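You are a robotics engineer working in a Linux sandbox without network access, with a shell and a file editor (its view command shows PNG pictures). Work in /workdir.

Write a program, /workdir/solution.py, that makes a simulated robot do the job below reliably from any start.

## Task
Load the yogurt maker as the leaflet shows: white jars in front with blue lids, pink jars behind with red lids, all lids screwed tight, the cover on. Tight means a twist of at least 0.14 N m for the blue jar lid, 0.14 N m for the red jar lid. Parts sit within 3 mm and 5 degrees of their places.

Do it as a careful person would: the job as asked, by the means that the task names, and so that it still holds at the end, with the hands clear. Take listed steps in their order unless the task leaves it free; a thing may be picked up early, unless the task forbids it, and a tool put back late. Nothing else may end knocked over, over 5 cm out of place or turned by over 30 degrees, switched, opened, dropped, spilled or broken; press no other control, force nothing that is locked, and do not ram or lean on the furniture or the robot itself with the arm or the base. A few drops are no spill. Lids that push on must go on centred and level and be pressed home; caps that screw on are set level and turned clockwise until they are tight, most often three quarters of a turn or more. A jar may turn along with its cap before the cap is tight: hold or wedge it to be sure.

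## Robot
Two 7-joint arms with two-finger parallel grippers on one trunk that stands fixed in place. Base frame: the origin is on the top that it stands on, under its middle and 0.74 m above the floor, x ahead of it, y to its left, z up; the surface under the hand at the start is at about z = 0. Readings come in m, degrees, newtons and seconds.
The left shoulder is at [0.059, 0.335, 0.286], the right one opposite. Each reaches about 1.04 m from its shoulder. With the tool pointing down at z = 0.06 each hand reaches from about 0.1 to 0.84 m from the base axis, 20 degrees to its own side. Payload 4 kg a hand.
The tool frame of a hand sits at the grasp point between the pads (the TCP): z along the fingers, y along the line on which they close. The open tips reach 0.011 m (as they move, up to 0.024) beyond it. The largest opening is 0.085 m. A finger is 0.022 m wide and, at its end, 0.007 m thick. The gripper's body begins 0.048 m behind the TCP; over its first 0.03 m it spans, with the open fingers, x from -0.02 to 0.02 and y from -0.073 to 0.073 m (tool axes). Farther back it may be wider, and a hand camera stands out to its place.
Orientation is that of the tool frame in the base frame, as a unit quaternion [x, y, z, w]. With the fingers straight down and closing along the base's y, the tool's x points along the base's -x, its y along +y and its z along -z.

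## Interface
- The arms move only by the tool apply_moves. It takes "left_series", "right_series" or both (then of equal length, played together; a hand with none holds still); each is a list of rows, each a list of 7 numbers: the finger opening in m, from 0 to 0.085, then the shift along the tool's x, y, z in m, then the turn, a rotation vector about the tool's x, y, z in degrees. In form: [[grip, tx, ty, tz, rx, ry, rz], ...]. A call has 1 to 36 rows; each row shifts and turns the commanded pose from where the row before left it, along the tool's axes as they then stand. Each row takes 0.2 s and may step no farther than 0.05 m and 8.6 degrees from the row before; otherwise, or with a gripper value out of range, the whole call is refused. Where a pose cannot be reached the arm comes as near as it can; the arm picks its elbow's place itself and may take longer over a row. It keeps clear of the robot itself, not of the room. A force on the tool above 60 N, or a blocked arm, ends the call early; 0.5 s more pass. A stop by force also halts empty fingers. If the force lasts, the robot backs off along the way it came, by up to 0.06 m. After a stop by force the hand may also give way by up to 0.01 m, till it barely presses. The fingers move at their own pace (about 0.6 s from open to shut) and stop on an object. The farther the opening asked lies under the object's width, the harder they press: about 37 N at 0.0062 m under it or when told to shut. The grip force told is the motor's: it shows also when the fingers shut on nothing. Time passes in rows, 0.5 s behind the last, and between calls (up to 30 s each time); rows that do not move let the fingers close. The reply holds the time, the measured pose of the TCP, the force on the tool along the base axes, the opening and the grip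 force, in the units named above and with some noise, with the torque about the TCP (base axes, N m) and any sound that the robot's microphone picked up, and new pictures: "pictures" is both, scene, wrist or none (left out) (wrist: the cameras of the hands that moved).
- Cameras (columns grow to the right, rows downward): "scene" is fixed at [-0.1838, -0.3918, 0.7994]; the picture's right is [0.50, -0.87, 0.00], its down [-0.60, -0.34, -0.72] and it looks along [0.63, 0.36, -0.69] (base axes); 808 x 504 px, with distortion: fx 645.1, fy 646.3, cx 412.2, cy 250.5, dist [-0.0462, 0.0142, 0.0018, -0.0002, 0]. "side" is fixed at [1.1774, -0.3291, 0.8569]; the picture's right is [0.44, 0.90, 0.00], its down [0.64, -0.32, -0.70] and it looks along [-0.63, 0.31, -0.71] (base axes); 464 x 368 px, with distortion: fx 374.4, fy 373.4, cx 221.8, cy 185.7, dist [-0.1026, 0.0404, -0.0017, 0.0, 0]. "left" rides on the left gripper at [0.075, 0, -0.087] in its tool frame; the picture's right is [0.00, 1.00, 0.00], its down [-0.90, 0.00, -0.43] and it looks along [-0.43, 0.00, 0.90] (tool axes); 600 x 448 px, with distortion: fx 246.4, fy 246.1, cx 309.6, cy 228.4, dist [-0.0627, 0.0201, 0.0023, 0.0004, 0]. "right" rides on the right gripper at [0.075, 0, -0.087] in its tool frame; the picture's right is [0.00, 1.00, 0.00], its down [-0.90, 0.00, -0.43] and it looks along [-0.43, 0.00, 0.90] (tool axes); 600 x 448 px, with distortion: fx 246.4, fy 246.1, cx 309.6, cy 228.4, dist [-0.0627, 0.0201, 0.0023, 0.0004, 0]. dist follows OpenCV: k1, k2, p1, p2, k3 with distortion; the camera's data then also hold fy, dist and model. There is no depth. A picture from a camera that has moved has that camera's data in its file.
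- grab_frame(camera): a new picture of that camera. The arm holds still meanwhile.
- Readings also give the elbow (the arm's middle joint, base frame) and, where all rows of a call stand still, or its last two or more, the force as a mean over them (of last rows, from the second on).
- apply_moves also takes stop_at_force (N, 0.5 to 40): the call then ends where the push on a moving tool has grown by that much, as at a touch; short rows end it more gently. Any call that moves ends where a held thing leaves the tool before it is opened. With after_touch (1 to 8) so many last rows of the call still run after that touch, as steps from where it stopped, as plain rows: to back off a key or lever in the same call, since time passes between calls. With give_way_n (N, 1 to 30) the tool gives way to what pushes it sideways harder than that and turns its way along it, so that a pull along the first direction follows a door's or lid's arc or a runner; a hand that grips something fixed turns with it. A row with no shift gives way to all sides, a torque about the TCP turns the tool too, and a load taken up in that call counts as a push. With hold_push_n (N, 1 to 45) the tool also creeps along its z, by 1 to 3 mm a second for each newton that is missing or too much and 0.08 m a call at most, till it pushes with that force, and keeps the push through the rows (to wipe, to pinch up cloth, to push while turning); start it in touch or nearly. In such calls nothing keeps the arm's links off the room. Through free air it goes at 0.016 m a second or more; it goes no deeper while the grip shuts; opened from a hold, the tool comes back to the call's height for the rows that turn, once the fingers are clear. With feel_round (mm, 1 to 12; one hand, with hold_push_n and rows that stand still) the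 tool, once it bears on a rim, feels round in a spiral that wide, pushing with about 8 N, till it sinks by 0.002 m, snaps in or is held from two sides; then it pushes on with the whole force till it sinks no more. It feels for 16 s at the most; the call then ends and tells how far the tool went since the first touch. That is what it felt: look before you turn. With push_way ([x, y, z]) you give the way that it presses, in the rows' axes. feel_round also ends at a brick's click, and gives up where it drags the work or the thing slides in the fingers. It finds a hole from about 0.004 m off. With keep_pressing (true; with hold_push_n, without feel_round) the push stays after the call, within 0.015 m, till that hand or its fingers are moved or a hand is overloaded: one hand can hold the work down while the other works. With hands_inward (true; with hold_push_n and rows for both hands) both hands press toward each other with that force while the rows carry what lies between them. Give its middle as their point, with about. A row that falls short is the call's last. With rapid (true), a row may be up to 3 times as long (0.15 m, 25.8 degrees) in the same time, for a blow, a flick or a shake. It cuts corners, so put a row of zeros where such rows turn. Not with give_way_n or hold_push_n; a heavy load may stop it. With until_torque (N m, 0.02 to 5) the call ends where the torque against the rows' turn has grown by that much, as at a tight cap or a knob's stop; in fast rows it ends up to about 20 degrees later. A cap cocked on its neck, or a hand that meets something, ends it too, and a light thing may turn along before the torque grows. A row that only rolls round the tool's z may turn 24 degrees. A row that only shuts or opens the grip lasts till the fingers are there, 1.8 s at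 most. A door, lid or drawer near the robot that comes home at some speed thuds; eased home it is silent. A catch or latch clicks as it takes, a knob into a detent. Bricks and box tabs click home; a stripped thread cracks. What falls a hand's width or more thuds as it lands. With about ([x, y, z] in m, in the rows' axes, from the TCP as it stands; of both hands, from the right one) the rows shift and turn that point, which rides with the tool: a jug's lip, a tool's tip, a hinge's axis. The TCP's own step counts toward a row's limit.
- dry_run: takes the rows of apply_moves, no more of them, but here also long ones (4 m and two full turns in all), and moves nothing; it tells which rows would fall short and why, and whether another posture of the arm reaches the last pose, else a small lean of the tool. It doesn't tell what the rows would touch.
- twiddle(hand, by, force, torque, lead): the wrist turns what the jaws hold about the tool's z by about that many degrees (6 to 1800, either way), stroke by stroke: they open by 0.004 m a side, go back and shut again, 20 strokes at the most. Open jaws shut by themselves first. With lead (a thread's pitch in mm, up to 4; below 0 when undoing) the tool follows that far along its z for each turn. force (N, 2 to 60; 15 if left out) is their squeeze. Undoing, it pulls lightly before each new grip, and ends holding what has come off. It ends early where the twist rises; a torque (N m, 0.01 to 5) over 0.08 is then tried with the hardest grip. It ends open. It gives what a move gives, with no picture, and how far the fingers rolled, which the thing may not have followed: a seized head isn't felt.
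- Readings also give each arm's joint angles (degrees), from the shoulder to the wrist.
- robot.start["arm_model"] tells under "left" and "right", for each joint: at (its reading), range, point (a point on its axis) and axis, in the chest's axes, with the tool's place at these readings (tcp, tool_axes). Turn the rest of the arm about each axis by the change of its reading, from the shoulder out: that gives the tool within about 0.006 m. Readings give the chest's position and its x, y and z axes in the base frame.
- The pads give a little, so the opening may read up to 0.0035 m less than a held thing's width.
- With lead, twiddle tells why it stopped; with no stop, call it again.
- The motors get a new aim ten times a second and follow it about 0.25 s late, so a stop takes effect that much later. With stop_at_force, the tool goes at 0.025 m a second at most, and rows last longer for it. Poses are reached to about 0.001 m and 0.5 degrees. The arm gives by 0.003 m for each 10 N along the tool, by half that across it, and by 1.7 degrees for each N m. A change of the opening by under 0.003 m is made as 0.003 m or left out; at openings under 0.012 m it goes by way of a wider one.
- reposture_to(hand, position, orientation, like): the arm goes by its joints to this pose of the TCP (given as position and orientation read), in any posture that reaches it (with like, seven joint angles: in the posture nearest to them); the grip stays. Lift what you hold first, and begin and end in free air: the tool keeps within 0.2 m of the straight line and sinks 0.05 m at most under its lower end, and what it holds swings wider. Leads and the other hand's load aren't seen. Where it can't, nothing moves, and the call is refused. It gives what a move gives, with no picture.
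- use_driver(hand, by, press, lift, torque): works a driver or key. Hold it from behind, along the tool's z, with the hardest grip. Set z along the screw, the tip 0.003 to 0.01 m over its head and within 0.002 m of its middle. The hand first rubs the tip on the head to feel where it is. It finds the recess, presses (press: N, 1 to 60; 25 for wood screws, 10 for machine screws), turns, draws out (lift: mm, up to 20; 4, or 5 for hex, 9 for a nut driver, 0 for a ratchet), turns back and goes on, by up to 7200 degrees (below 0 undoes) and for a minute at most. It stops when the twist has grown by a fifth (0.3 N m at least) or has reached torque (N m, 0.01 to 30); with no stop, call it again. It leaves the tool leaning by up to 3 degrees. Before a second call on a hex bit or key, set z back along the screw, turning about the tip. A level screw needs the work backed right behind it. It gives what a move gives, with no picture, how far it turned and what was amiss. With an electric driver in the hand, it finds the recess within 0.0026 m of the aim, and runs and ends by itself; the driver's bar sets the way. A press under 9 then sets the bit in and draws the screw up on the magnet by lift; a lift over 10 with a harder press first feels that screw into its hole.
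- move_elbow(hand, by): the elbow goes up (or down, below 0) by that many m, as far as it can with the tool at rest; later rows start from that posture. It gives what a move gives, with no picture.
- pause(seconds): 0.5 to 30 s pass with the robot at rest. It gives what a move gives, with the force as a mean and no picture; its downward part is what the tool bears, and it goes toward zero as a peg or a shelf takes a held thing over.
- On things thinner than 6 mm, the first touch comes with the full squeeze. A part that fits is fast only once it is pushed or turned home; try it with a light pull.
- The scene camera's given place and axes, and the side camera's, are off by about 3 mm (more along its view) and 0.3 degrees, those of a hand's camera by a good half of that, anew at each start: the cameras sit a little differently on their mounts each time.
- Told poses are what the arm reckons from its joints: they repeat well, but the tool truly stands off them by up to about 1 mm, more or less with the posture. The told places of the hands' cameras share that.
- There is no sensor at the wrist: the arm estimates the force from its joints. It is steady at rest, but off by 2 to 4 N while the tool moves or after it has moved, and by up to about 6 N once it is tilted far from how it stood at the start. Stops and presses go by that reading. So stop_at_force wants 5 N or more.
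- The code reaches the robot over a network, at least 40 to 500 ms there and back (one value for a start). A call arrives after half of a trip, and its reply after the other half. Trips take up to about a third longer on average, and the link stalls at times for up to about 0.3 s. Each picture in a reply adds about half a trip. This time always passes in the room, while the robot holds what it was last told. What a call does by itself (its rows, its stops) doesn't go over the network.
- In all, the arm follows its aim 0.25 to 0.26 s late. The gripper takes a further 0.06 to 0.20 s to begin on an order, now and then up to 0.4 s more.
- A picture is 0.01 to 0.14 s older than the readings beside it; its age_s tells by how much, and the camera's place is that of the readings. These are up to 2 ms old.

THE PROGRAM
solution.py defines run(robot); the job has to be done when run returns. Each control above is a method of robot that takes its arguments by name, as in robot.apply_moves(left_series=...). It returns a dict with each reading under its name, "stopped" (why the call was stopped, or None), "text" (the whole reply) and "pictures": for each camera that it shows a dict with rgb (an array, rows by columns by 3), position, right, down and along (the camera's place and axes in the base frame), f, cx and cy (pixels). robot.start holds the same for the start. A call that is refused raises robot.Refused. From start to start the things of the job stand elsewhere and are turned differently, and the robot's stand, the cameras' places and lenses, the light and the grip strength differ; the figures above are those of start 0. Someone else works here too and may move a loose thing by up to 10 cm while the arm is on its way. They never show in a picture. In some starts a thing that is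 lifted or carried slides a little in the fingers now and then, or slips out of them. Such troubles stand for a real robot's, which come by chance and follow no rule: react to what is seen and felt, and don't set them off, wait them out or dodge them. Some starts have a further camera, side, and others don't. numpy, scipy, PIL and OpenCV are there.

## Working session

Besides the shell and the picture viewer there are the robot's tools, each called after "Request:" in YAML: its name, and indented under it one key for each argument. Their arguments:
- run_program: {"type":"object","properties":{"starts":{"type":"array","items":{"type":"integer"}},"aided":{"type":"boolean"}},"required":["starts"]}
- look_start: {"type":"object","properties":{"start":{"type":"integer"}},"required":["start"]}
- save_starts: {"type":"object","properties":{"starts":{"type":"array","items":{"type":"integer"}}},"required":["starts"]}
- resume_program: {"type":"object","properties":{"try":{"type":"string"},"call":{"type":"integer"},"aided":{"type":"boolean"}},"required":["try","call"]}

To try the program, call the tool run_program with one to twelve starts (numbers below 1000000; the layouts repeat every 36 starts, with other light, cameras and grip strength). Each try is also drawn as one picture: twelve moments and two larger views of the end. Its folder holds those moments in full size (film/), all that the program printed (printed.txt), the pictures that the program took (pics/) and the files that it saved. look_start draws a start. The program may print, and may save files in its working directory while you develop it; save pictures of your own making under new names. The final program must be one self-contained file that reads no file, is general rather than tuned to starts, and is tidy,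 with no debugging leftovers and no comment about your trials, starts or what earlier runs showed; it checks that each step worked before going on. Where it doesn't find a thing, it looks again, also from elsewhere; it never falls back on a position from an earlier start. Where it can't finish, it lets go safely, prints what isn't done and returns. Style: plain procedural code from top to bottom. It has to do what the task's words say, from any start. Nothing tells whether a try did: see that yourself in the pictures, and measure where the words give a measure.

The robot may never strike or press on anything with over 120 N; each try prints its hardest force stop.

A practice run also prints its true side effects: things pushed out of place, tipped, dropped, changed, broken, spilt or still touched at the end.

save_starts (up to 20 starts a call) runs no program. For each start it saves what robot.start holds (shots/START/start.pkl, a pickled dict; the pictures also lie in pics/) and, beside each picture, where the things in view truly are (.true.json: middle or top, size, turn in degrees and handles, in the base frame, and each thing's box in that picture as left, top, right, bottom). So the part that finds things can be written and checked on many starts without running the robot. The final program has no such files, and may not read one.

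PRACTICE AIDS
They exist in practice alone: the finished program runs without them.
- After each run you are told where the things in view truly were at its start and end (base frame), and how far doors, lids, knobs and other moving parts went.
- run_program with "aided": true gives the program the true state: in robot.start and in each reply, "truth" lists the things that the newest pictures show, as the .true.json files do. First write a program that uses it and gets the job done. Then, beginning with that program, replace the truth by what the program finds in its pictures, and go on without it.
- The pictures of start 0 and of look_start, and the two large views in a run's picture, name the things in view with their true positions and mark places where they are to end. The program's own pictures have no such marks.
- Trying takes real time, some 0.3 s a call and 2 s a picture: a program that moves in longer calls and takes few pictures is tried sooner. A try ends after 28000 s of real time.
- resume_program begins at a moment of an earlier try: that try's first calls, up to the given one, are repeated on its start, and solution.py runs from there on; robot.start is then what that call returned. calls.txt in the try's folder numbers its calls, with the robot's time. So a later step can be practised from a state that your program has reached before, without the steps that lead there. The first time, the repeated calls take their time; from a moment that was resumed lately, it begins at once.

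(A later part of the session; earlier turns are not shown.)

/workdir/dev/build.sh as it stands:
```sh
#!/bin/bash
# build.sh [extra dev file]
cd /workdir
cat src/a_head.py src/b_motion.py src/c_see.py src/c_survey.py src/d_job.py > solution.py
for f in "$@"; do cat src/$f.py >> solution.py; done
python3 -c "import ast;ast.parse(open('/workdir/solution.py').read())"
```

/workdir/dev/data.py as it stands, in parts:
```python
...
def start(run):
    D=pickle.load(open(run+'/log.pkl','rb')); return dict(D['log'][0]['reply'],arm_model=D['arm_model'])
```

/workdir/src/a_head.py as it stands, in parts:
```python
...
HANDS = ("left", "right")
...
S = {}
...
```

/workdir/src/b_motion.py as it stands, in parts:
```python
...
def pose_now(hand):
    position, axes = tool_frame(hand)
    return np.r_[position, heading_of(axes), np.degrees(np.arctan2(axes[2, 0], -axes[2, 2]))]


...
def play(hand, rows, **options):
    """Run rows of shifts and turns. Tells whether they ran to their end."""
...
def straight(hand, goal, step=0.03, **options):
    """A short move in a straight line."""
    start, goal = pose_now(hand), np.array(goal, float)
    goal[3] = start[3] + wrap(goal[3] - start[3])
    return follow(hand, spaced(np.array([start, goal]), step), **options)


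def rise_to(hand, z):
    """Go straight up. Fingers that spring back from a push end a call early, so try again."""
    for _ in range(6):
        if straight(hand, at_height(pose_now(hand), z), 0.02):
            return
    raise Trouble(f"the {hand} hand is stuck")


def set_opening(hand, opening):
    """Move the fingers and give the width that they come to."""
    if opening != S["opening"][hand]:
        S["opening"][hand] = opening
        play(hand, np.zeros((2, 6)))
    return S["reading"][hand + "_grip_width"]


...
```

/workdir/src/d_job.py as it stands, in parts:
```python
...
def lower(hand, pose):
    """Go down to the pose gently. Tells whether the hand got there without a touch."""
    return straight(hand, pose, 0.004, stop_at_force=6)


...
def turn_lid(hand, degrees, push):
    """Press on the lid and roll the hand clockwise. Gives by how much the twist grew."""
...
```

```bash
cd /workdir; grep -h FEEL runs/024_start32/events.txt | cut -c1-110; cat > src/probe2.py <<'E'


def run(robot):
    S.clear()
    S.update(robot=robot, reading=robot.start, things=[], held=None, working=None,
             opening={hand: 0.036 for hand in HANDS}, lag={hand: np.zeros(6) for hand in HANDS})
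    hand = min(HANDS, key=lambda h: robot.start[h + "_position"][2])
    middle = pose_now(hand); middle[4] = 0; middle[3] += 22.5; middle[:2] = 0.6563, 0.0155
    def jar():
        T = robot.grab_frame(camera=hand)["truth"]
        return [min([t for t in T if t["name"].endswith(n)], key=lambda t: np.hypot(*(middle[:2] - t["centre"][:2])))["yaw"] for n in ("jar", "lid")]
    for opening, push in VARIANTS:
        set_opening(hand, opening)
        a = jar(); out = []
        for k in range(7):
            straight(hand, middle + [0, 0, 0, 22.5, 0])
            lower(hand, middle + [0, 0, -0.03, 22.5, 0])
            z = pose_now(hand)[2]
            tw = turn_lid(hand, 45, push); r = S["reading"]
            out.append([tw, r[hand + "_torque"][2], r[hand + "_wrist_force"][2], r[hand + "_grip_width"] * 1e3, (z - pose_now(hand)[2]) * 1e3, np.linalg.norm(pose_now(hand)[:2] - middle[:2]) * 1e3])
            rise_to(hand, middle[2])
        b = jar(); out = np.array(out)
        print(opening, push, "jar/lid turned", [(x - y + 10) % 360 - 10 for x, y in zip(a, b)], "diff,post,Fz,w,sink,side", np.round(out.mean(0), 2), "sd", np.round(out.std(0)[[0, 3]], 2), "z", round(z, 4))


VARIANTS = [(0.0, 29), (0.0, 40), (0.014, 29), (0.014, 40), (0.022, 29), (0.022, 38), (0.029, 29), (0.036, 22), (0.036, 29)]
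E
dev/build.sh probe2
```

```text
[139 t322] FEEL red lid foot 0.0778 ['[-0.0005, -0.0014, -0.0005]'] 
[588 t1296] FEEL blue lid foot 0.0764 [': [0.0032, 0.0027, -0.0028]'] : it sank and bears again, or is held fr
[645 t1441] FEEL cover foot 0.0483 [': [0.002, -0.0015, -0.0045]'] ): it sank and bears again, or is held from
```

Request:
resume_program:
  try: "024_start12"
  call: 398
  aided: true

```text
start 12: the program ran to its end; ended at 1306 s after 299 calls; force stops 0; side effects: none; picture: runs/025_start12/film.png
truly, at the start (base frame, m): yogurt maker base middle [0.584, 0.059, 0.027], turned -5.0 degrees; white yogurt jar middle [0.396, -0.076, 0.033], turned 6.0 degrees; white yogurt jar middle [0.321, 0.093, 0.033], turned -17.0 degrees; white yogurt jar middle [0.216, -0.102, 0.033], turned -23.0 degrees; pink yogurt jar middle [0.398, 0.071, 0.033], turned -3.0 degrees; pink yogurt jar middle [0.314, -0.099, 0.033], turned -1.0 degrees; pink yogurt jar middle [0.22, -0.013, 0.033], turned -8.0 degrees; clear cover middle [0.902, 0.082, 0.039], turned 166.0 degrees; blue jar lid middle [0.488, -0.118, 0.007], turned 1.0 degrees; blue jar lid middle [0.67, -0.121, 0.007], turned 12.0 degrees; blue jar lid middle [0.823, -0.147, 0.007], turned 14.0 degrees; red jar lid middle [0.567, -0.102, 0.007], turned 19.0 degrees; red jar lid middle [0.745, -0.095, 0.007], turned 0.0 degrees; red jar lid middle [0.945, -0.073, 0.007], turned -4.0 degrees; yogurt maker leaflet middle [0.542, 0.321, 0.133], turned 2.0 degrees
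truly, at the end (base frame, m): yogurt maker base middle [0.585, 0.059, 0.027], turned -5.0 degrees; white yogurt jar middle [0.582, 0.022, 0.051], turned 15.0 degrees; white yogurt jar middle [0.657, 0.015, 0.051], turned -65.0 degrees; white yogurt jar middle [0.507, 0.029, 0.051], turned -14.0 degrees; pink yogurt jar middle [0.665, 0.091, 0.051], turned 46.0 degrees; pink yogurt jar middle [0.588, 0.097, 0.051], turned 34.0 degrees; pink yogurt jar middle [0.512, 0.103, 0.051], turned -41.0 degrees; clear cover middle [0.902, 0.082, 0.039], turned 166.0 degrees; blue jar lid middle [0.657, 0.015, 0.079], turned -160.0 degrees; blue jar lid middle [0.67, -0.121, 0.007], turned 12.0 degrees; blue jar lid middle [0.823, -0.147, 0.007], turned 14.0 degrees; red jar lid middle [0.665, 0.091, 0.079], turned 3.0 degrees; red jar lid middle [0.588, 0.097, 0.079], turned -33.0 degrees; red jar lid middle [0.512, 0.103, 0.079], turned -178.0 degrees; yogurt maker leaflet middle [0.542, 0.321, 0.133], turned 2.0 degrees
0.0 29 jar/lid turned [5.0, 5.0] diff,post,Fz,w,sink,side [ 0.11  0.31 28.79  0.    0.63  3.67] sd [0.08 0.  ] z 0.1104
0.0 40 jar/lid turned [338.0, 338.0] diff,post,Fz,w,sink,side [ 0.19  0.36 39.79  0.    0.59  2.96] sd [0.08 0.  ] z 0.1104
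0.014 29 jar/lid turned [47.0, 46.0] diff,post,Fz,w,sink,side [ 0.21  0.32 28.24 13.66  0.74  4.09] sd [0.13 1.24] z 0.1107
0.014 40 jar/lid turned [318.0, 318.0] diff,post,Fz,w,sink,side [ 0.2   0.32 39.76 10.74  0.97  4.12] sd [0.14 3.64] z 0.1106
0.022 29 jar/lid turned [136.0, 137.0] diff,post,Fz,w,sink,side [ 0.05  0.24 27.71 21.2   0.81  4.74] sd [0.09 2.4 ] z 0.1103
0.022 38 jar/lid turned [-1.0, -2.0] diff,post,Fz,w,sink,side [ 0.13  0.27 35.86 24.46  1.91  8.94] sd [0.16 8.21] z 0.1105
0.029 29 jar/lid turned [157.0, 157.0] diff,post,Fz,w,sink,side [ 0.04  0.17 27.59 32.69  2.04  5.77] sd [0.15 6.54] z 0.11
0.036 22 jar/lid turned [257.0, 256.0] diff,post,Fz,w,sink,side [-0.04  0.18 21.67 35.14  0.7   3.4 ] sd [0.08 3.96] z 0.1092
0.036 29 jar/lid turned [188.0, 189.0] diff,post,Fz,w,sink,side [-0.06  0.14 27.4  39.83  2.04  5.92] sd [0.13 3.75] z 0.1092
```

```bash
cd /workdir; cat > src/probe2.py <<'E'


def run(robot):
    S.clear()
    S.update(robot=robot, reading=robot.start, things=[], held=None, working=None,
             opening={hand: 0.036 for hand in HANDS}, lag={hand: np.zeros(6) for hand in HANDS})
    hand = min(HANDS, key=lambda h: robot.start[h + "_position"][2])
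    middle = pose_now(hand); middle[4] = 0; middle[3] += 22.5; middle[:2] = 0.6563, 0.0155
    def jar():
        T = robot.grab_frame(camera=hand)["truth"]
        return [min([t for t in T if t["name"].endswith(n)], key=lambda t: np.hypot(*(middle[:2] - t["centre"][:2])))["yaw"] for n in ("jar", "lid")]
    for opening, push, until in VARIANTS:
        set_opening(hand, opening)
        a = jar(); out = []
        for k in range(8 if until else 14):
            straight(hand, middle + [0, 0, 0, 15, 0])
            lower(hand, middle + [0, 0, -0.03 if push else -0.01, 15, 0])
            z = pose_now(hand)[2]; pre = S["reading"][hand + "_torque"][2]
            opt = dict(hold_push_n=push) if push else {}
            if until: opt["until_torque"] = until
            done = play(hand, np.vstack([np.zeros((4, 6)), np.tile([0, 0, 0, 0, 0, 5], (6, 1))]), **opt); r = S["reading"]
            out.append([pre, r[hand + "_torque"][2], r[hand + "_wrist_force"][2], r[hand + "_grip_width"] * 1e3, np.linalg.norm(pose_now(hand)[:2] - middle[:2]) * 1e3, not done, middle[3] + 15 - pose_now(hand)[3]])
            rise_to(hand, middle[2])
        b = jar(); out = np.array(out)
        print(opening, push, until, [(x - y + 90) % 360 - 90 for x, y in zip(a, b)], "pre,post,Fz,w,side,stop,turn", np.round(out.mean(0), 2).tolist(), "sd", np.round(out.std(0)[[0, 1, 3]], 2))


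VARIANTS = [(0.0, 0, 0), (0.0, 44, 0), (0.014, 44, 0), (0.018, 40, 0), (0.014, 36, 0), (0.014, 0, 0.14), (0.014, 0, 0.22), (0.014, 42, 0.22), (0.014, 42, 0.32), (0.014, 42, 0.45), (0.036, 29, 0.22), (0.036, 29, 0.32)]
E
dev/build.sh probe2
```

```text
(no output)
```

Request:
resume_program:
  try: "024_start12"
  call: 398
  aided: true

```text
start 12: the program ran to its end; ended at 1693 s after 560 calls; force stops 0; side effects: none; picture: runs/026_start12/film.png
truly, at the start (base frame, m): yogurt maker base middle [0.584, 0.059, 0.027], turned -5.0 degrees; white yogurt jar middle [0.396, -0.076, 0.033], turned 6.0 degrees; white yogurt jar middle [0.321, 0.093, 0.033], turned -17.0 degrees; white yogurt jar middle [0.216, -0.102, 0.033], turned -23.0 degrees; pink yogurt jar middle [0.398, 0.071, 0.033], turned -3.0 degrees; pink yogurt jar middle [0.314, -0.099, 0.033], turned -1.0 degrees; pink yogurt jar middle [0.22, -0.013, 0.033], turned -8.0 degrees; clear cover middle [0.902, 0.082, 0.039], turned 166.0 degrees; blue jar lid middle [0.488, -0.118, 0.007], turned 1.0 degrees; blue jar lid middle [0.67, -0.121, 0.007], turned 12.0 degrees; blue jar lid middle [0.823, -0.147, 0.007], turned 14.0 degrees; red jar lid middle [0.567, -0.102, 0.007], turned 19.0 degrees; red jar lid middle [0.745, -0.095, 0.007], turned 0.0 degrees; red jar lid middle [0.945, -0.073, 0.007], turned -4.0 degrees; yogurt maker leaflet middle [0.542, 0.321, 0.133], turned 2.0 degrees
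truly, at the end (base frame, m): yogurt maker base middle [0.587, 0.058, 0.027], turned -5.0 degrees; white yogurt jar middle [0.584, 0.021, 0.051], turned 15.0 degrees; white yogurt jar middle [0.658, 0.014, 0.051], turned -110.0 degrees; white yogurt jar middle [0.508, 0.029, 0.051], turned -14.0 degrees; pink yogurt jar middle [0.667, 0.09, 0.051], turned 46.0 degrees; pink yogurt jar middle [0.589, 0.097, 0.051], turned 34.0 degrees; pink yogurt jar middle [0.514, 0.103, 0.051], turned -41.0 degrees; clear cover middle [0.902, 0.082, 0.039], turned 166.0 degrees; blue jar lid middle [0.658, 0.014, 0.079], turned 155.0 degrees; blue jar lid middle [0.67, -0.121, 0.007], turned 12.0 degrees; blue jar lid middle [0.823, -0.147, 0.007], turned 14.0 degrees; red jar lid middle [0.667, 0.09, 0.079], turned 2.0 degrees; red jar lid middle [0.589, 0.097, 0.079], turned -33.0 degrees; red jar lid middle [0.514, 0.103, 0.079], turned -178.0 degrees; yogurt maker leaflet middle [0.542, 0.321, 0.133], turned 2.0 degrees
0.0 0 0 [0.0, 0.0] pre,post,Fz,w,side,stop,turn [0.21, 0.17, 0.24, 0.0, 0.44, 0.0, 30.05] sd [0.09 0.08 0.  ]
0.0 44 0 [-79.0, -79.0] pre,post,Fz,w,side,stop,turn [0.08, 0.36, 42.69, 0.0, 1.91, 0.0, 29.53] sd [0.06 0.08 0.  ]
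0.014 44 0 [-68.0, -67.0] pre,post,Fz,w,side,stop,turn [0.13, 0.27, 42.39, 14.91, 3.87, 0.0, 29.94] sd [0.08 0.15 8.75]
0.018 40 0 [-38.0, -38.0] pre,post,Fz,w,side,stop,turn [0.15, 0.22, 39.61, 18.43, 4.85, 0.0, 31.59] sd [0.08 0.14 4.44]
0.014 36 0 [11.0, 11.0] pre,post,Fz,w,side,stop,turn [0.13, 0.23, 35.11, 12.71, 4.2, 0.0, 30.29] sd [0.1  0.16 2.76]
0.014 0 0.14 [0.0, 0.0] pre,post,Fz,w,side,stop,turn [0.19, 0.09, 0.43, 14.0, 0.52, 0.0, 30.06] sd [0.06 0.11 0.  ]
0.014 0 0.22 [0.0, 0.0] pre,post,Fz,w,side,stop,turn [0.16, 0.08, -0.44, 14.0, 0.42, 0.0, 30.05] sd [0.08 0.05 0.  ]
0.014 42 0.22 [-1.0, -1.0] pre,post,Fz,w,side,stop,turn [0.18, 0.1, 2.19, 8.6, 1.37, 1.0, 4.07] sd [0.04 0.11 4.07]
0.014 42 0.32 [-5.0, -5.0] pre,post,Fz,w,side,stop,turn [0.11, 0.18, 13.15, 10.7, 3.1, 0.75, 15.5] sd [0.05 0.07 2.34]
0.014 42 0.45 [-7.0, -7.0] pre,post,Fz,w,side,stop,turn [0.08, 0.28, 32.06, 14.1, 3.64, 0.25, 25.57] sd [0.06 0.15 3.62]
0.036 29 0.22 [98.0, 98.0] pre,post,Fz,w,side,stop,turn [0.21, 0.18, 10.2, 37.35, 3.57, 0.62, 16.92] sd [0.08 0.09 5.61]
0.036 29 0.32 [137.0, 137.0] pre,post,Fz,w,side,stop,turn [0.16, 0.24, 17.58, 40.3, 4.38, 0.38, 24.66] sd [0.09 0.13 5.83]
```

```bash
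cd /workdir; wc src/*; cat src/a_head.py src/b_motion.py
```

```text
   73   487  3224 src/a_head.py
  468  2351 20042 src/b_motion.py
  252  1534 12052 src/c_see.py
  125   685  5702 src/c_survey.py
   84   431  3839 src/c_truth.py
  308  1541 13182 src/d_job.py
   93   593  5063 src/log.py
   16    48   498 src/probe1.py
   28   239  1875 src/probe2.py
 1447  7909 65477 total
"""Load the yogurt maker in the leaflet's order.

Pink jars go into the back row and get red lids, white jars go into the front row and get
blue lids, and the cover goes on last. Everything is found with the hand cameras.

A pose is [x, y, z, heading, pitch]: the TCP's place, the direction in which the hand's
camera stands out, and how far the fingers lean from straight down toward that direction.
Lengths are in metres and angles in degrees.
"""
import contextlib

import cv2
import numpy as np
from scipy.spatial.transform import Rotation

HANDS = ("left", "right")
OTHER = {"left": "right", "right": "left"}

# The parts. A thing's place is the middle of its foot; the leaflet's is on its lower edge.
BASE_HALF = np.array([0.131, 0.093])
SIDES = np.array([[1, 0], [0, 1], [-1, 0], [0, -1]])
DECK_Z, RIM_Z, RIM_WIDTH = 0.048, 0.054, 0.0075
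WELLS = np.array([[x, y] for y in (-0.038, 0.038) for x in (-0.076, 0.0, 0.076)])
WELL_RADIUS = 0.0296
COVER_HALF, COVER_HEIGHT = np.array([0.1225, 0.0845]), 0.056
HANDLE_HALF, HANDLE_TOP = np.array([0.030, 0.006]), 0.078
LEAFLET_LENGTH, LEAFLET_HEIGHT, LEAFLET_LEAN = 0.42, 0.265, 0.151
YOGURT_RADIUS, YOGURT_Z = 0.024, (0.006, 0.0495)
THREAD_TURN, THREAD_DROP, TIGHT_TWIST = 450.0, 0.005, 0.14
COUNTS = {"leaflet": 1, "base": 1, "cover": 1,
          "red lid": 3, "blue lid": 3, "pink jar": 3, "white jar": 3}

# The leaflet's steps, each with the wells that it is about.
FRONT_ROW, BACK_ROW = (0, 1, 2), (3, 4, 5)
STEPS = (("pink jar", BACK_ROW), ("red lid", BACK_ROW),
         ("white jar", FRONT_ROW), ("blue lid", FRONT_ROW), ("cover", (None,)))

# How each part is handled: its width and height, the opening on the way down and for letting
# go, the height of the fingertips over its foot, the height at which its foot is to rest, and
# how much higher it may seem to be there (it may have slid in the fingers) and yet be seated.
SEATED = 0.0025
GRIPS = {
    "jar": dict(width=0.054, height=0.066, open=0.076, free=0.063, tips=0.035,
                rest=0.018, slide=0.022),
    "lid": dict(width=0.055, height=0.014, open=0.074, free=0.064, tips=0.003,
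                rest=0.0775, slide=SEATED),
    "cover": dict(width=0.012, height=0.078, open=0.044, free=0.030, tips=0.060,
                  rest=0.046, slide=SEATED),
}
PITCHES = (0, 15, 30, 45, 55, -15, -30)
CARRY_Z = 0.104
PRESS_OPENING = 0.036
PARK = {"left": np.array([0.40, 0.31, 0.50, -4.0, 25.0]),
        "right": np.array([0.37, -0.48, 0.50, -25.0, 25.0])}
STAGING = {"left": np.array([0.42, 0.08]), "right": np.array([0.42, -0.2])}
SURVEY = {"left": [[0.30, 0.08, 0.40, -45.0, 0.0], [0.48, 0.08, 0.40, -25.0, 35.0]],
          "right": [[0.32, -0.25, 0.40, 10.0, 0.0], [0.45, -0.35, 0.40, -15.0, 35.0]]}
SURVEY_SHIFTS = ([0, 0, 0, 0, 0], [0.07, -0.07, -0.03, 25, 0], [-0.03, 0.03, 0.03, -25, 10])
CAMERA_PLACE = [0.075, 0, -0.087]

# The colours of the parts, and the stretch of the top that is searched for them.
COLOURS = ("red", "blue", "pink", "white", "clear", "dark")
CELL = 0.003
GRID = np.mgrid[-0.1:1.15:CELL, -0.8:0.55:CELL]

# What the program knows as it goes: the robot, its last reading, the things, what is held.
S = {}


class Trouble(Exception):
    """A step can't be finished."""


# ---------------------------------------------------------------- geometry

def spin(degrees, axis="z"):
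    """Rotation matrices about one of the axes."""
    vector = np.multiply.outer(degrees, np.eye(3)["xyz".index(axis)])
    return Rotation.from_rotvec(vector, degrees=True).as_matrix()


def wrap(degrees, period=360.0):
    return (degrees + period / 2) % period - period / 2


def orientation(poses):
    return spin(poses[..., 3]) @ spin(-poses[..., 4], "y") @ np.diag([1.0, -1.0, -1.0])


def heading_of(axes):
    return np.degrees(np.arctan2(axes[..., 0, 1], -axes[..., 1, 1]))


def at_height(poses, z):
    moved = np.array(poses, float)
    moved[..., 2] = z
    return moved


def to_world(thing, points):
    return thing["place"] + np.asarray(points) @ spin(thing["yaw"]).T


def shape_of(thing):
    return thing["kind"].split()[-1]


def found(kind):
    return [thing for thing in S["things"] if thing["kind"] == kind]


def resting_spot(well, z):
    """A place in a well or, with none, over the base's middle, and the base's yaw."""
    middle = (0, 0) if well is None else WELLS[well]
    return dict(place=to_world(S["base"], [*middle, z]), yaw=S["base"]["yaw"])


def in_well(well):
    return [thing for thing in S["things"] if well is not None and thing["well"] == well]


def tool_frame(hand):
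    reading = S["reading"]
    return (np.array(reading[hand + "_position"]),
            Rotation.from_quat(reading[hand + "_orientation"]).as_matrix())


def pose_now(hand):
    position, axes = tool_frame(hand)
    return np.r_[position, heading_of(axes), np.degrees(np.arctan2(axes[2, 0], -axes[2, 2]))]


def joints_now(hand):
    return np.array(S["reading"][hand + "_joint angles"], float)


def tip_reach(opening):
    """How far the fingertips stand beyond the TCP."""
    return np.interp(opening, [0.012, 0.03, 0.055, 0.07, 0.085],
                     [0.0248, 0.0239, 0.0206, 0.0168, 0.0114])


# ---------------------------------------------------------------- the arms

def read_arm(start, hand):
    """The arm's model in the base frame; its points end with the TCP."""
    model, chest = start["arm_model"][hand], np.array(start["chest axes"])
    axes = np.array(model["axis"]) @ chest
    axes /= np.linalg.norm(axes, axis=1, keepdims=True)
    points = np.array(model["point"] + [model["tcp"]]) @ chest + start["chest position"]
    return dict(at=np.array(model["at"]), range=np.array(model["range"]), axes=axes,
                cross=np.cross(np.eye(3), axes[:, None]), points=points,
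                tool=(np.array(model["tool_axes"]) @ chest).T, shoulder=points[1],
                links=np.linalg.norm(np.diff(points[1::2], axis=0), axis=1))


def forward(hand, joints):
    """The joints' points with the TCP, the joints' axes, and the tool's axes."""
    arm = S["arms"][hand]
    angles = np.radians(joints - arm["at"])[..., None, None]
    steps = (np.eye(3) + np.sin(angles) * arm["cross"]
             + (1 - np.cos(angles)) * (arm["cross"] @ arm["cross"]))
    turn = np.broadcast_to(np.eye(3), joints.shape[:-1] + (3, 3))
    points, axes = [turn @ arm["points"][0]], []
    for i in range(7):
        axes.append(turn @ arm["axes"][i])
        turn = turn @ steps[..., i, :, :]
        points.append(points[-1] + turn @ (arm["points"][i + 1] - arm["points"][i]))
    return np.stack(points, -2), np.stack(axes, -2), turn @ arm["tool"]


def wrist_offset(hand, poses):
    """The wrist's place as seen from the shoulder."""
    arm = S["arms"][hand]
    return poses[..., :3] - arm["links"][2] * orientation(poses)[..., 2] - arm["shoulder"]


def elbow_up(hand, poses):
    """Joint angles that reach the poses with the elbow straight up."""
    upper, fore, _ = S["arms"][hand]["links"]
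    x, y, z = np.moveaxis(wrist_offset(hand, poses), -1, 0)
    span = np.sqrt(x * x + y * y + z * z)
    bend = np.arccos(np.clip((span ** 2 - upper ** 2 - fore ** 2) / (2 * upper * fore), -1, 1))
    lean = np.arccos(z / span) - np.arctan2(fore * np.sin(bend), upper + fore * np.cos(bend))
    swing, lean, bend = np.degrees([np.arctan2(y, x), lean, bend])
    _, axes, tool = forward(hand, np.zeros(7))
    forearm = spin(swing) @ spin(lean + bend, "y")
    rest = np.swapaxes(forearm, -1, -2) @ orientation(poses) @ tool.T
    side = np.where(rest[..., 0, 2] < 0, -1, 1)
    wrist = np.degrees([np.arctan2(side * rest[..., 1, 2], side * rest[..., 0, 2]),
                        side * np.arccos(np.clip(rest[..., 2, 2], -1, 1)),
                        np.arctan2(side * rest[..., 2, 1], -side * rest[..., 2, 0])])
    senses = np.sign(axes[:, 1] + axes[:, 2])
    return np.stack([swing, lean, 0 * swing, bend, *wrist], -1) * senses


def track(hand, joints, poses):
    """The joint angles with which the arm will follow the poses."""
    followed = []
    for position, wanted in zip(poses[:, :3], orientation(poses)):
        for _ in range(2):
            points, axes, tool = forward(hand, joints)
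            error = np.r_[position - points[-1], np.cross(tool.T, wanted.T).sum(0) / 2]
            rates = np.hstack([np.cross(axes, points[-1] - points[:-1]), axes])
            step = rates @ np.linalg.solve(rates.T @ rates + 1e-5 * np.eye(6), error)
            joints = joints + np.degrees(step)
        followed.append(joints)
    return np.array(followed)


def joint_room(hand, joints):
    """Degrees left to the nearest limit; a stretched elbow counts as one."""
    low, high = S["arms"][hand]["range"].T
    room = np.minimum(joints - low, high - joints).min(-1)
    return np.minimum(room, joints[..., 3] - 8)


# ---------------------------------------------------------------- keeping clear

def hand_boxes(opening):
    """Boxes (low and high corner, tool frame) round the fingers, the body and the camera."""
    tip, inner = tip_reach(opening), opening / 2
    finger = np.array([
        [[-0.011, inner, tip - 0.006], [0.011, inner + 0.007, tip]],
        [[-0.0135, inner, tip - 0.038], [0.0135, inner + 0.014, tip - 0.006]],
        [[-0.02, inner, -0.088], [0.02, min(inner + 0.036, 0.075), tip - 0.038]]])
    body = [[[-0.02, -0.06, -0.095], [0.02, 0.06, -0.048]],
            [[-0.058, -0.02, -0.125], [-0.03, 0.02, -0.083]],
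            [[0.062, -0.015, -0.118], [0.10, 0.015, -0.083]],
            [[0.04, -0.047, -0.175], [0.075, 0.047, -0.14]]]
    return np.concatenate([finger, finger * [1, -1, 1], body])


def box_edges(low, high, spacing):
    """Points along the edges of a box."""
    counts = np.ceil(np.abs(np.subtract(high, low)) / spacing).astype(int) + 1
    shares = np.stack(np.meshgrid(*[np.linspace(0, 1, n) for n in counts]), -1).reshape(-1, 3)
    return low + shares[(shares % 1 == 0).sum(1) >= 2] * np.subtract(high, low)


def circle(radius, z, count):
    angles = np.linspace(0, 2 * np.pi, count, endpoint=False)
    return np.c_[radius * np.cos(angles), radius * np.sin(angles), np.full(count, z)]


def body_points(shape):
    """Points round the foot and the top of a part."""
    if shape == "base":
        return box_edges(np.r_[-BASE_HALF, 0], np.r_[BASE_HALF, RIM_Z], 0.05)
    if shape == "cover":
        return box_edges(np.r_[-COVER_HALF, 0], np.r_[COVER_HALF, COVER_HEIGHT], 0.025)
    grip = GRIPS[shape]
    return np.vstack([circle(grip["width"] / 2, z, 16) for z in (0, grip["height"])])


def load_points(hand):
    """Points round what the hand holds, in the tool frame, allowing for it to slide down."""
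    held = S["held"]
    if held is None or held["hand"] != hand:
        return np.zeros((0, 3))
    points = body_points(shape_of(held["thing"]))
    points[points[:, 2] == 0, 2] = -0.01
    return held["offset"] + points @ held["axes"].T


def prism(middle, half, radius=0.0, axes=np.eye(3), margin=0.0):
    """An obstacle: a box whose cross-section is grown by a radius."""
    return np.r_[middle, half, radius, margin, axes.ravel()]


def rod(start, end, radius, margin=0.015):
    along = np.subtract(end, start)
    axes = Rotation.align_vectors([along], [[0, 0, 1]])[0].as_matrix()
    half = [0, 0, np.linalg.norm(along) / 2 + radius]
    return prism(start + along / 2, half, radius, axes, margin)


def thing_prisms(thing):
    shape, axes = shape_of(thing), spin(thing["yaw"])
    if shape == "leaflet":
        slope = axes @ spin(-np.degrees(np.arctan2(LEAFLET_LEAN, LEAFLET_HEIGHT)), "x")
        half = np.array([LEAFLET_LENGTH / 2, 0.05, np.hypot(LEAFLET_LEAN, LEAFLET_HEIGHT) / 2])
        return [prism(thing["place"] + slope @ (half * [0, 1, 1]), half, 0, slope, 0.015)]
    if shape == "base":
        rims = [prism(to_world(thing, [*(side * (BASE_HALF - RIM_WIDTH / 2)), 0]),
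                      [*np.where(side, RIM_WIDTH / 2, BASE_HALF), RIM_Z], 0, axes)
                for side in SIDES]
        return [prism(thing["place"], [*BASE_HALF, DECK_Z], 0, axes), *rims]
    if shape == "cover":
        return [prism(to_world(thing, [0, 0, top / 2]), [*half, top / 2], 0, axes)
                for half, top in ((COVER_HALF, COVER_HEIGHT), (HANDLE_HALF, HANDLE_TOP))]
    half = [0, 0, GRIPS[shape]["height"] / 2]
    return [prism(thing["place"] + half, half, GRIPS[shape]["width"] / 2)]


def standing_prisms(skip=()):
    """The camera mast, the arms' columns, and the things that aren't skipped."""
    prisms = [prism([0, 0, 0], [0, 0, 0.09], 0.052, margin=0.01),
              prism([-0.02, 0, 0.1], [0.095, 0.028, 0.01], margin=0.01),
              rod([-0.005, 0, 0.11], [-0.19, 0, 0.85], 0.02)]
    prisms += [prism(arm["shoulder"] * [1, 1, 0], [0, 0, 0.33], 0.05, margin=0.015)
               for arm in S["arms"].values()]
    held = [S["held"]["thing"]] if S["held"] else []
    for thing in S["things"]:
        if not any(thing is skipped for skipped in [*skip, *held]):
            prisms += thing_prisms(thing)
    return prisms


def obstacles(hand, skip=(), ahead=False):
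    """What stands about, and the other arm: in planning ahead parked, with a wider berth."""
    other = OTHER[hand]
    points, _, tool = forward(other, elbow_up(other, PARK[other]) if ahead else joints_now(other))
    berth = 0.03 if ahead else 0.012
    return standing_prisms(skip) + [
        rod(points[1], points[3], 0.06, berth), rod(points[3], points[5], 0.055, berth),
        rod(points[5], points[7] - 0.1 * tool[:, 2], 0.05, berth),
        prism(points[7] + tool @ [0.02, 0, -0.075], [0.08, 0.075, 0.1], 0, tool, berth)]


def distances(points, row):
    """How far the points are from an obstacle, less its margin."""
    beyond = np.maximum(np.abs((points - row[:3]) @ row[8:].reshape(3, 3)) - row[3:6], 0)
    sideways = np.maximum(np.hypot(beyond[..., 0], beyond[..., 1]) - row[6], 0)
    return np.hypot(sideways, beyond[..., 2]) - row[7]


def gaps(hand, joints, poses, opening, prisms, loaded=True):
    """For each posture and obstacle, its distance from the arm, the hand and the hand's load.

    The hand is taken to be at the poses or, with none, where the joints put it.
    """
    chain, _, axes = forward(hand, joints)
    shoulder, elbow, wrist, tcp = np.moveaxis(chain[:, 1::2], 1, 0)
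    if poses is not None:
        tcp, axes = poses[:, :3], orientation(poses)
    local = [box_edges(low, high, 0.016) for low, high in hand_boxes(opening)]
    local = np.vstack(local + [load_points(hand)] * loaded)
    points = tcp[:, None] + local @ np.swapaxes(axes, 1, 2)
    links = [np.linspace(shoulder, elbow, 9, axis=1)[:, 4:], np.linspace(elbow, wrist, 7, axis=1),
             np.linspace(wrist, tcp - 0.14 * axes[..., 2], 5, axis=1)]
    radii = np.r_[np.zeros(len(local)), [0.06] * 6, [0.052] * 7, [0.046] * 4]
    points = np.concatenate([points] + links, 1)
    return np.array([(distances(points, row) - radii).min(1) for row in prisms]).T


def pose_costs(hand, poses, opening, prisms):
    """How awkward each pose is: near a limit or near a thing. Infinite where it can't be taken."""
    joints = elbow_up(hand, poses)
    room = joint_room(hand, joints)
    costs = np.full(len(poses), np.inf)
    able = np.flatnonzero(room > 4)
    if len(able):
        joints = joints[able]
        near = gaps(hand, joints, poses[able], opening, prisms, loaded=False)
        sideways = np.sin(np.radians(joints[:, 4:6])).prod(1)
        costs[able] = (4 * np.exp(-np.maximum(near, 0) / 0.005).sum(1)
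                       + 4 * np.exp(-room[able] / 8) + (joints[:, 6] / 140) ** 2
                       + 4 * sideways ** 2 + np.where(near.min(1) < 0.002, np.inf, 0))
    return costs


# ---------------------------------------------------------------- moving

def note(reading):
    """Keep the newest reading, and let a held thing go along with its hand."""
    S["reading"] = reading
    if S["held"]:
        held = S["held"]
        position, axes = tool_frame(held["hand"])
        turned = axes @ held["axes"]
        held["thing"]["place"] = position + axes @ held["offset"]
        held["thing"]["yaw"] = np.degrees(np.arctan2(turned[1, 0], turned[0, 0]))
    return reading


def play(hand, rows, **options):
    """Run rows of shifts and turns. Tells whether they ran to their end."""
    rows = [[S["opening"][hand], *map(float, row)] for row in rows]
    S["lag"][hand] = np.zeros(6)
    for first in range(0, len(rows), 36):
        series = {hand + "_series": rows[first:first + 36]}
        if note(S["robot"].apply_moves(**series, **options))["stopped"]:
            return False
    return True


def rows_through(hand, poses):
    """The rows that lead from where the tool stands through the poses."""
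    position, axes = tool_frame(hand)
    positions = np.vstack([position, poses[:, :3]])
    frames = np.concatenate([[axes], orientation(poses)])
    back = np.swapaxes(frames[:-1], 1, 2)
    shifts = (back @ np.diff(positions, axis=0)[..., None])[..., 0]
    return np.hstack([shifts, Rotation.from_matrix(back @ frames[1:]).as_rotvec(degrees=True)])


def follow(hand, poses, **options):
    """Move through the poses. Rows count from the arm's last aim, which the tool lags behind."""
    rows = rows_through(hand, poses)
    rows[0] -= S["lag"][hand]
    done = play(hand, rows, **options)
    lag = rows_through(hand, poses[-1:])[0]
    if done and np.linalg.norm(lag[:3]) < 0.002 and np.linalg.norm(lag[3:]) < 1:
        S["lag"][hand] = 0.7 * lag
    return done


def spaced(poses, step):
    """The same way in steps that fit a row, without its first pose."""
    moves = np.diff(poses, axis=0)
    lengths = np.maximum(np.linalg.norm(moves[:, :3], axis=1) / step,
                         np.hypot(moves[:, 3], moves[:, 4]) / 7.5)
    along = np.r_[0, np.cumsum(lengths + 1e-9)]
    marks = np.linspace(0, along[-1], int(np.ceil(along[-1])) + 1)[1:]
    return np.stack([np.interp(marks, along, column) for column in poses.T], 1)


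def straight(hand, goal, step=0.03, **options):
    """A short move in a straight line."""
    start, goal = pose_now(hand), np.array(goal, float)
    goal[3] = start[3] + wrap(goal[3] - start[3])
    return follow(hand, spaced(np.array([start, goal]), step), **options)


def rise_to(hand, z):
    """Go straight up. Fingers that spring back from a push end a call early, so try again."""
    for _ in range(6):
        if straight(hand, at_height(pose_now(hand), z), 0.02):
            return
    raise Trouble(f"the {hand} hand is stuck")


def set_opening(hand, opening):
    """Move the fingers and give the width that they come to."""
    if opening != S["opening"][hand]:
        S["opening"][hand] = opening
        play(hand, np.zeros((2, 6)))
    return S["reading"][hand + "_grip_width"]


def way_is_clear(hand, poses):
    """Whether the arm can follow the poses, coming no nearer to anything than it may."""
    reach = S["arms"][hand]["links"][:2].sum() - 0.003
    if np.linalg.norm(wrist_offset(hand, poses), axis=1).max() > reach:
        return False
    followed = np.vstack([joints_now(hand), track(hand, joints_now(hand), poses)])
    room = joint_room(hand, followed)
    if room.min() < min(3, room[0] - 0.5) or abs(followed[-1, 4]) > 100:
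        return False
    for leaflet in found("leaflet"):
        # The wall is behind the leaflet: the elbow keeps in front of it, or near its shoulder.
        chain = forward(hand, followed)[0] - leaflet["place"]
        shoulder, elbow = (chain[:, [1, 3]] @ spin(leaflet["yaw"])[:, 1]).T
        if elbow.max() > max(0.1, shoulder[0] + 0.055, elbow[0] + 0.01):
            return False
    near = gaps(hand, followed, np.vstack([pose_now(hand), poses]), S["opening"][hand],
                obstacles(hand))
    ends = np.minimum(near[0], np.maximum(near[-1], 0.003))
    return bool((near >= np.minimum(0.004, ends - 0.002)).all())


def ways(hand, goal):
    """Ways to a pose, the plainest first: round the shoulder or straight, flat or arched."""
    start, goal = pose_now(hand), np.array(goal, float)
    shares = np.linspace(0, 1, 41)
    postures = np.linspace(joints_now(hand), elbow_up(hand, goal), len(shares))
    headings = np.unwrap(heading_of(forward(hand, postures)[2]), period=360)
    unwound = start[3] + headings[-1] - headings[0]
    goal[3] = unwound + wrap(goal[3] - unwound)
    line = np.linspace(start, goal, len(shares))
    wrist = wrist_offset(hand, line) @ [1, 1j, 0]
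    bow = wrist[0] * (wrist[-1] / wrist[0]) ** shares - wrist
    arch = np.minimum(1, 5 * np.minimum(shares, 1 - shares))
    for rise in (0.0, 0.03, 0.08, 0.16, 0.25):
        for curve in (1.0, 0.0, 2.5, -2.0):
            way = line.copy()
            way[:, :3] += np.c_[curve * bow.real, curve * bow.imag, rise * arch]
            yield spaced(way, 0.03 if S["held"] else 0.04)


def go_by_joints(hand, goal):
    """Turn the joints to the goal's posture, if there is room for the tool to stray on the way."""
    postures = np.linspace(joints_now(hand), elbow_up(hand, goal), 15)
    way = forward(hand, postures)[0][:, -1]
    stray = np.linalg.norm(way - np.linspace(way[0], way[-1], len(way)), axis=1)
    near = gaps(hand, postures, None, S["opening"][hand], obstacles(hand)).min(1)
    if (near < 0.015 + stray / 2).any() or joint_room(hand, postures[-1]) < 4:
        return False
    quaternion = Rotation.from_matrix(orientation(goal)).as_quat()
    S["lag"][hand] = np.zeros(6)
    with contextlib.suppress(S["robot"].Refused):
        note(S["robot"].reposture_to(hand=hand, position=goal[:3].tolist(),
                                     orientation=quaternion.tolist(), like=postures[-1].tolist()))
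    return np.linalg.norm(pose_now(hand)[:3] - goal[:3]) < 0.015


def raise_elbow(hand, slack):
    """Bring the elbow back up if the upper arm has rolled by more than the slack."""
    if abs(joints_now(hand)[2]) > 35:
        S["lag"][hand] = np.zeros(6)
        note(S["robot"].move_elbow(hand=hand, by=0.4))
    if abs(joints_now(hand)[2]) > slack:
        go_by_joints(hand, pose_now(hand))


def go_direct(hand, goal):
    """Take the plainest clear way to a pose. Tells whether the hand got there."""
    for slack in (18, 4):
        raise_elbow(hand, slack)
        for way in ways(hand, goal):
            if way_is_clear(hand, way):
                return follow(hand, way) and np.linalg.norm(pose_now(hand)[:3] - goal[:3]) < 0.015
    return False


def travel(hand, goal):
    """Go to a pose through free air, if need be by high stops. Tells whether it got there."""
    if go_direct(hand, goal):
        return True
    stop = pose_now(hand)
    stop[:2] += 0.2 * (STAGING[hand] - stop[:2])
    stop[2] = max(stop[2], 0.3)
    for stop in (stop, np.r_[STAGING[hand], 0.36, 0, goal[4]]):
        if not S["reading"]["stopped"] and go_direct(hand, stop) and go_direct(hand, goal):
            return True
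    if S["held"] or S["reading"]["stopped"]:
        return False
    return go_by_joints(hand, PARK[hand]) and go_direct(hand, goal)


def park(hand):
    if np.linalg.norm(pose_now(hand)[:3] - PARK[hand][:3]) > 0.03 and not travel(hand, PARK[hand]):
        raise Trouble(f"the {hand} arm finds no way to its resting place")


def use_hand(hand):
    park(OTHER[hand])
    S["working"] = hand
```

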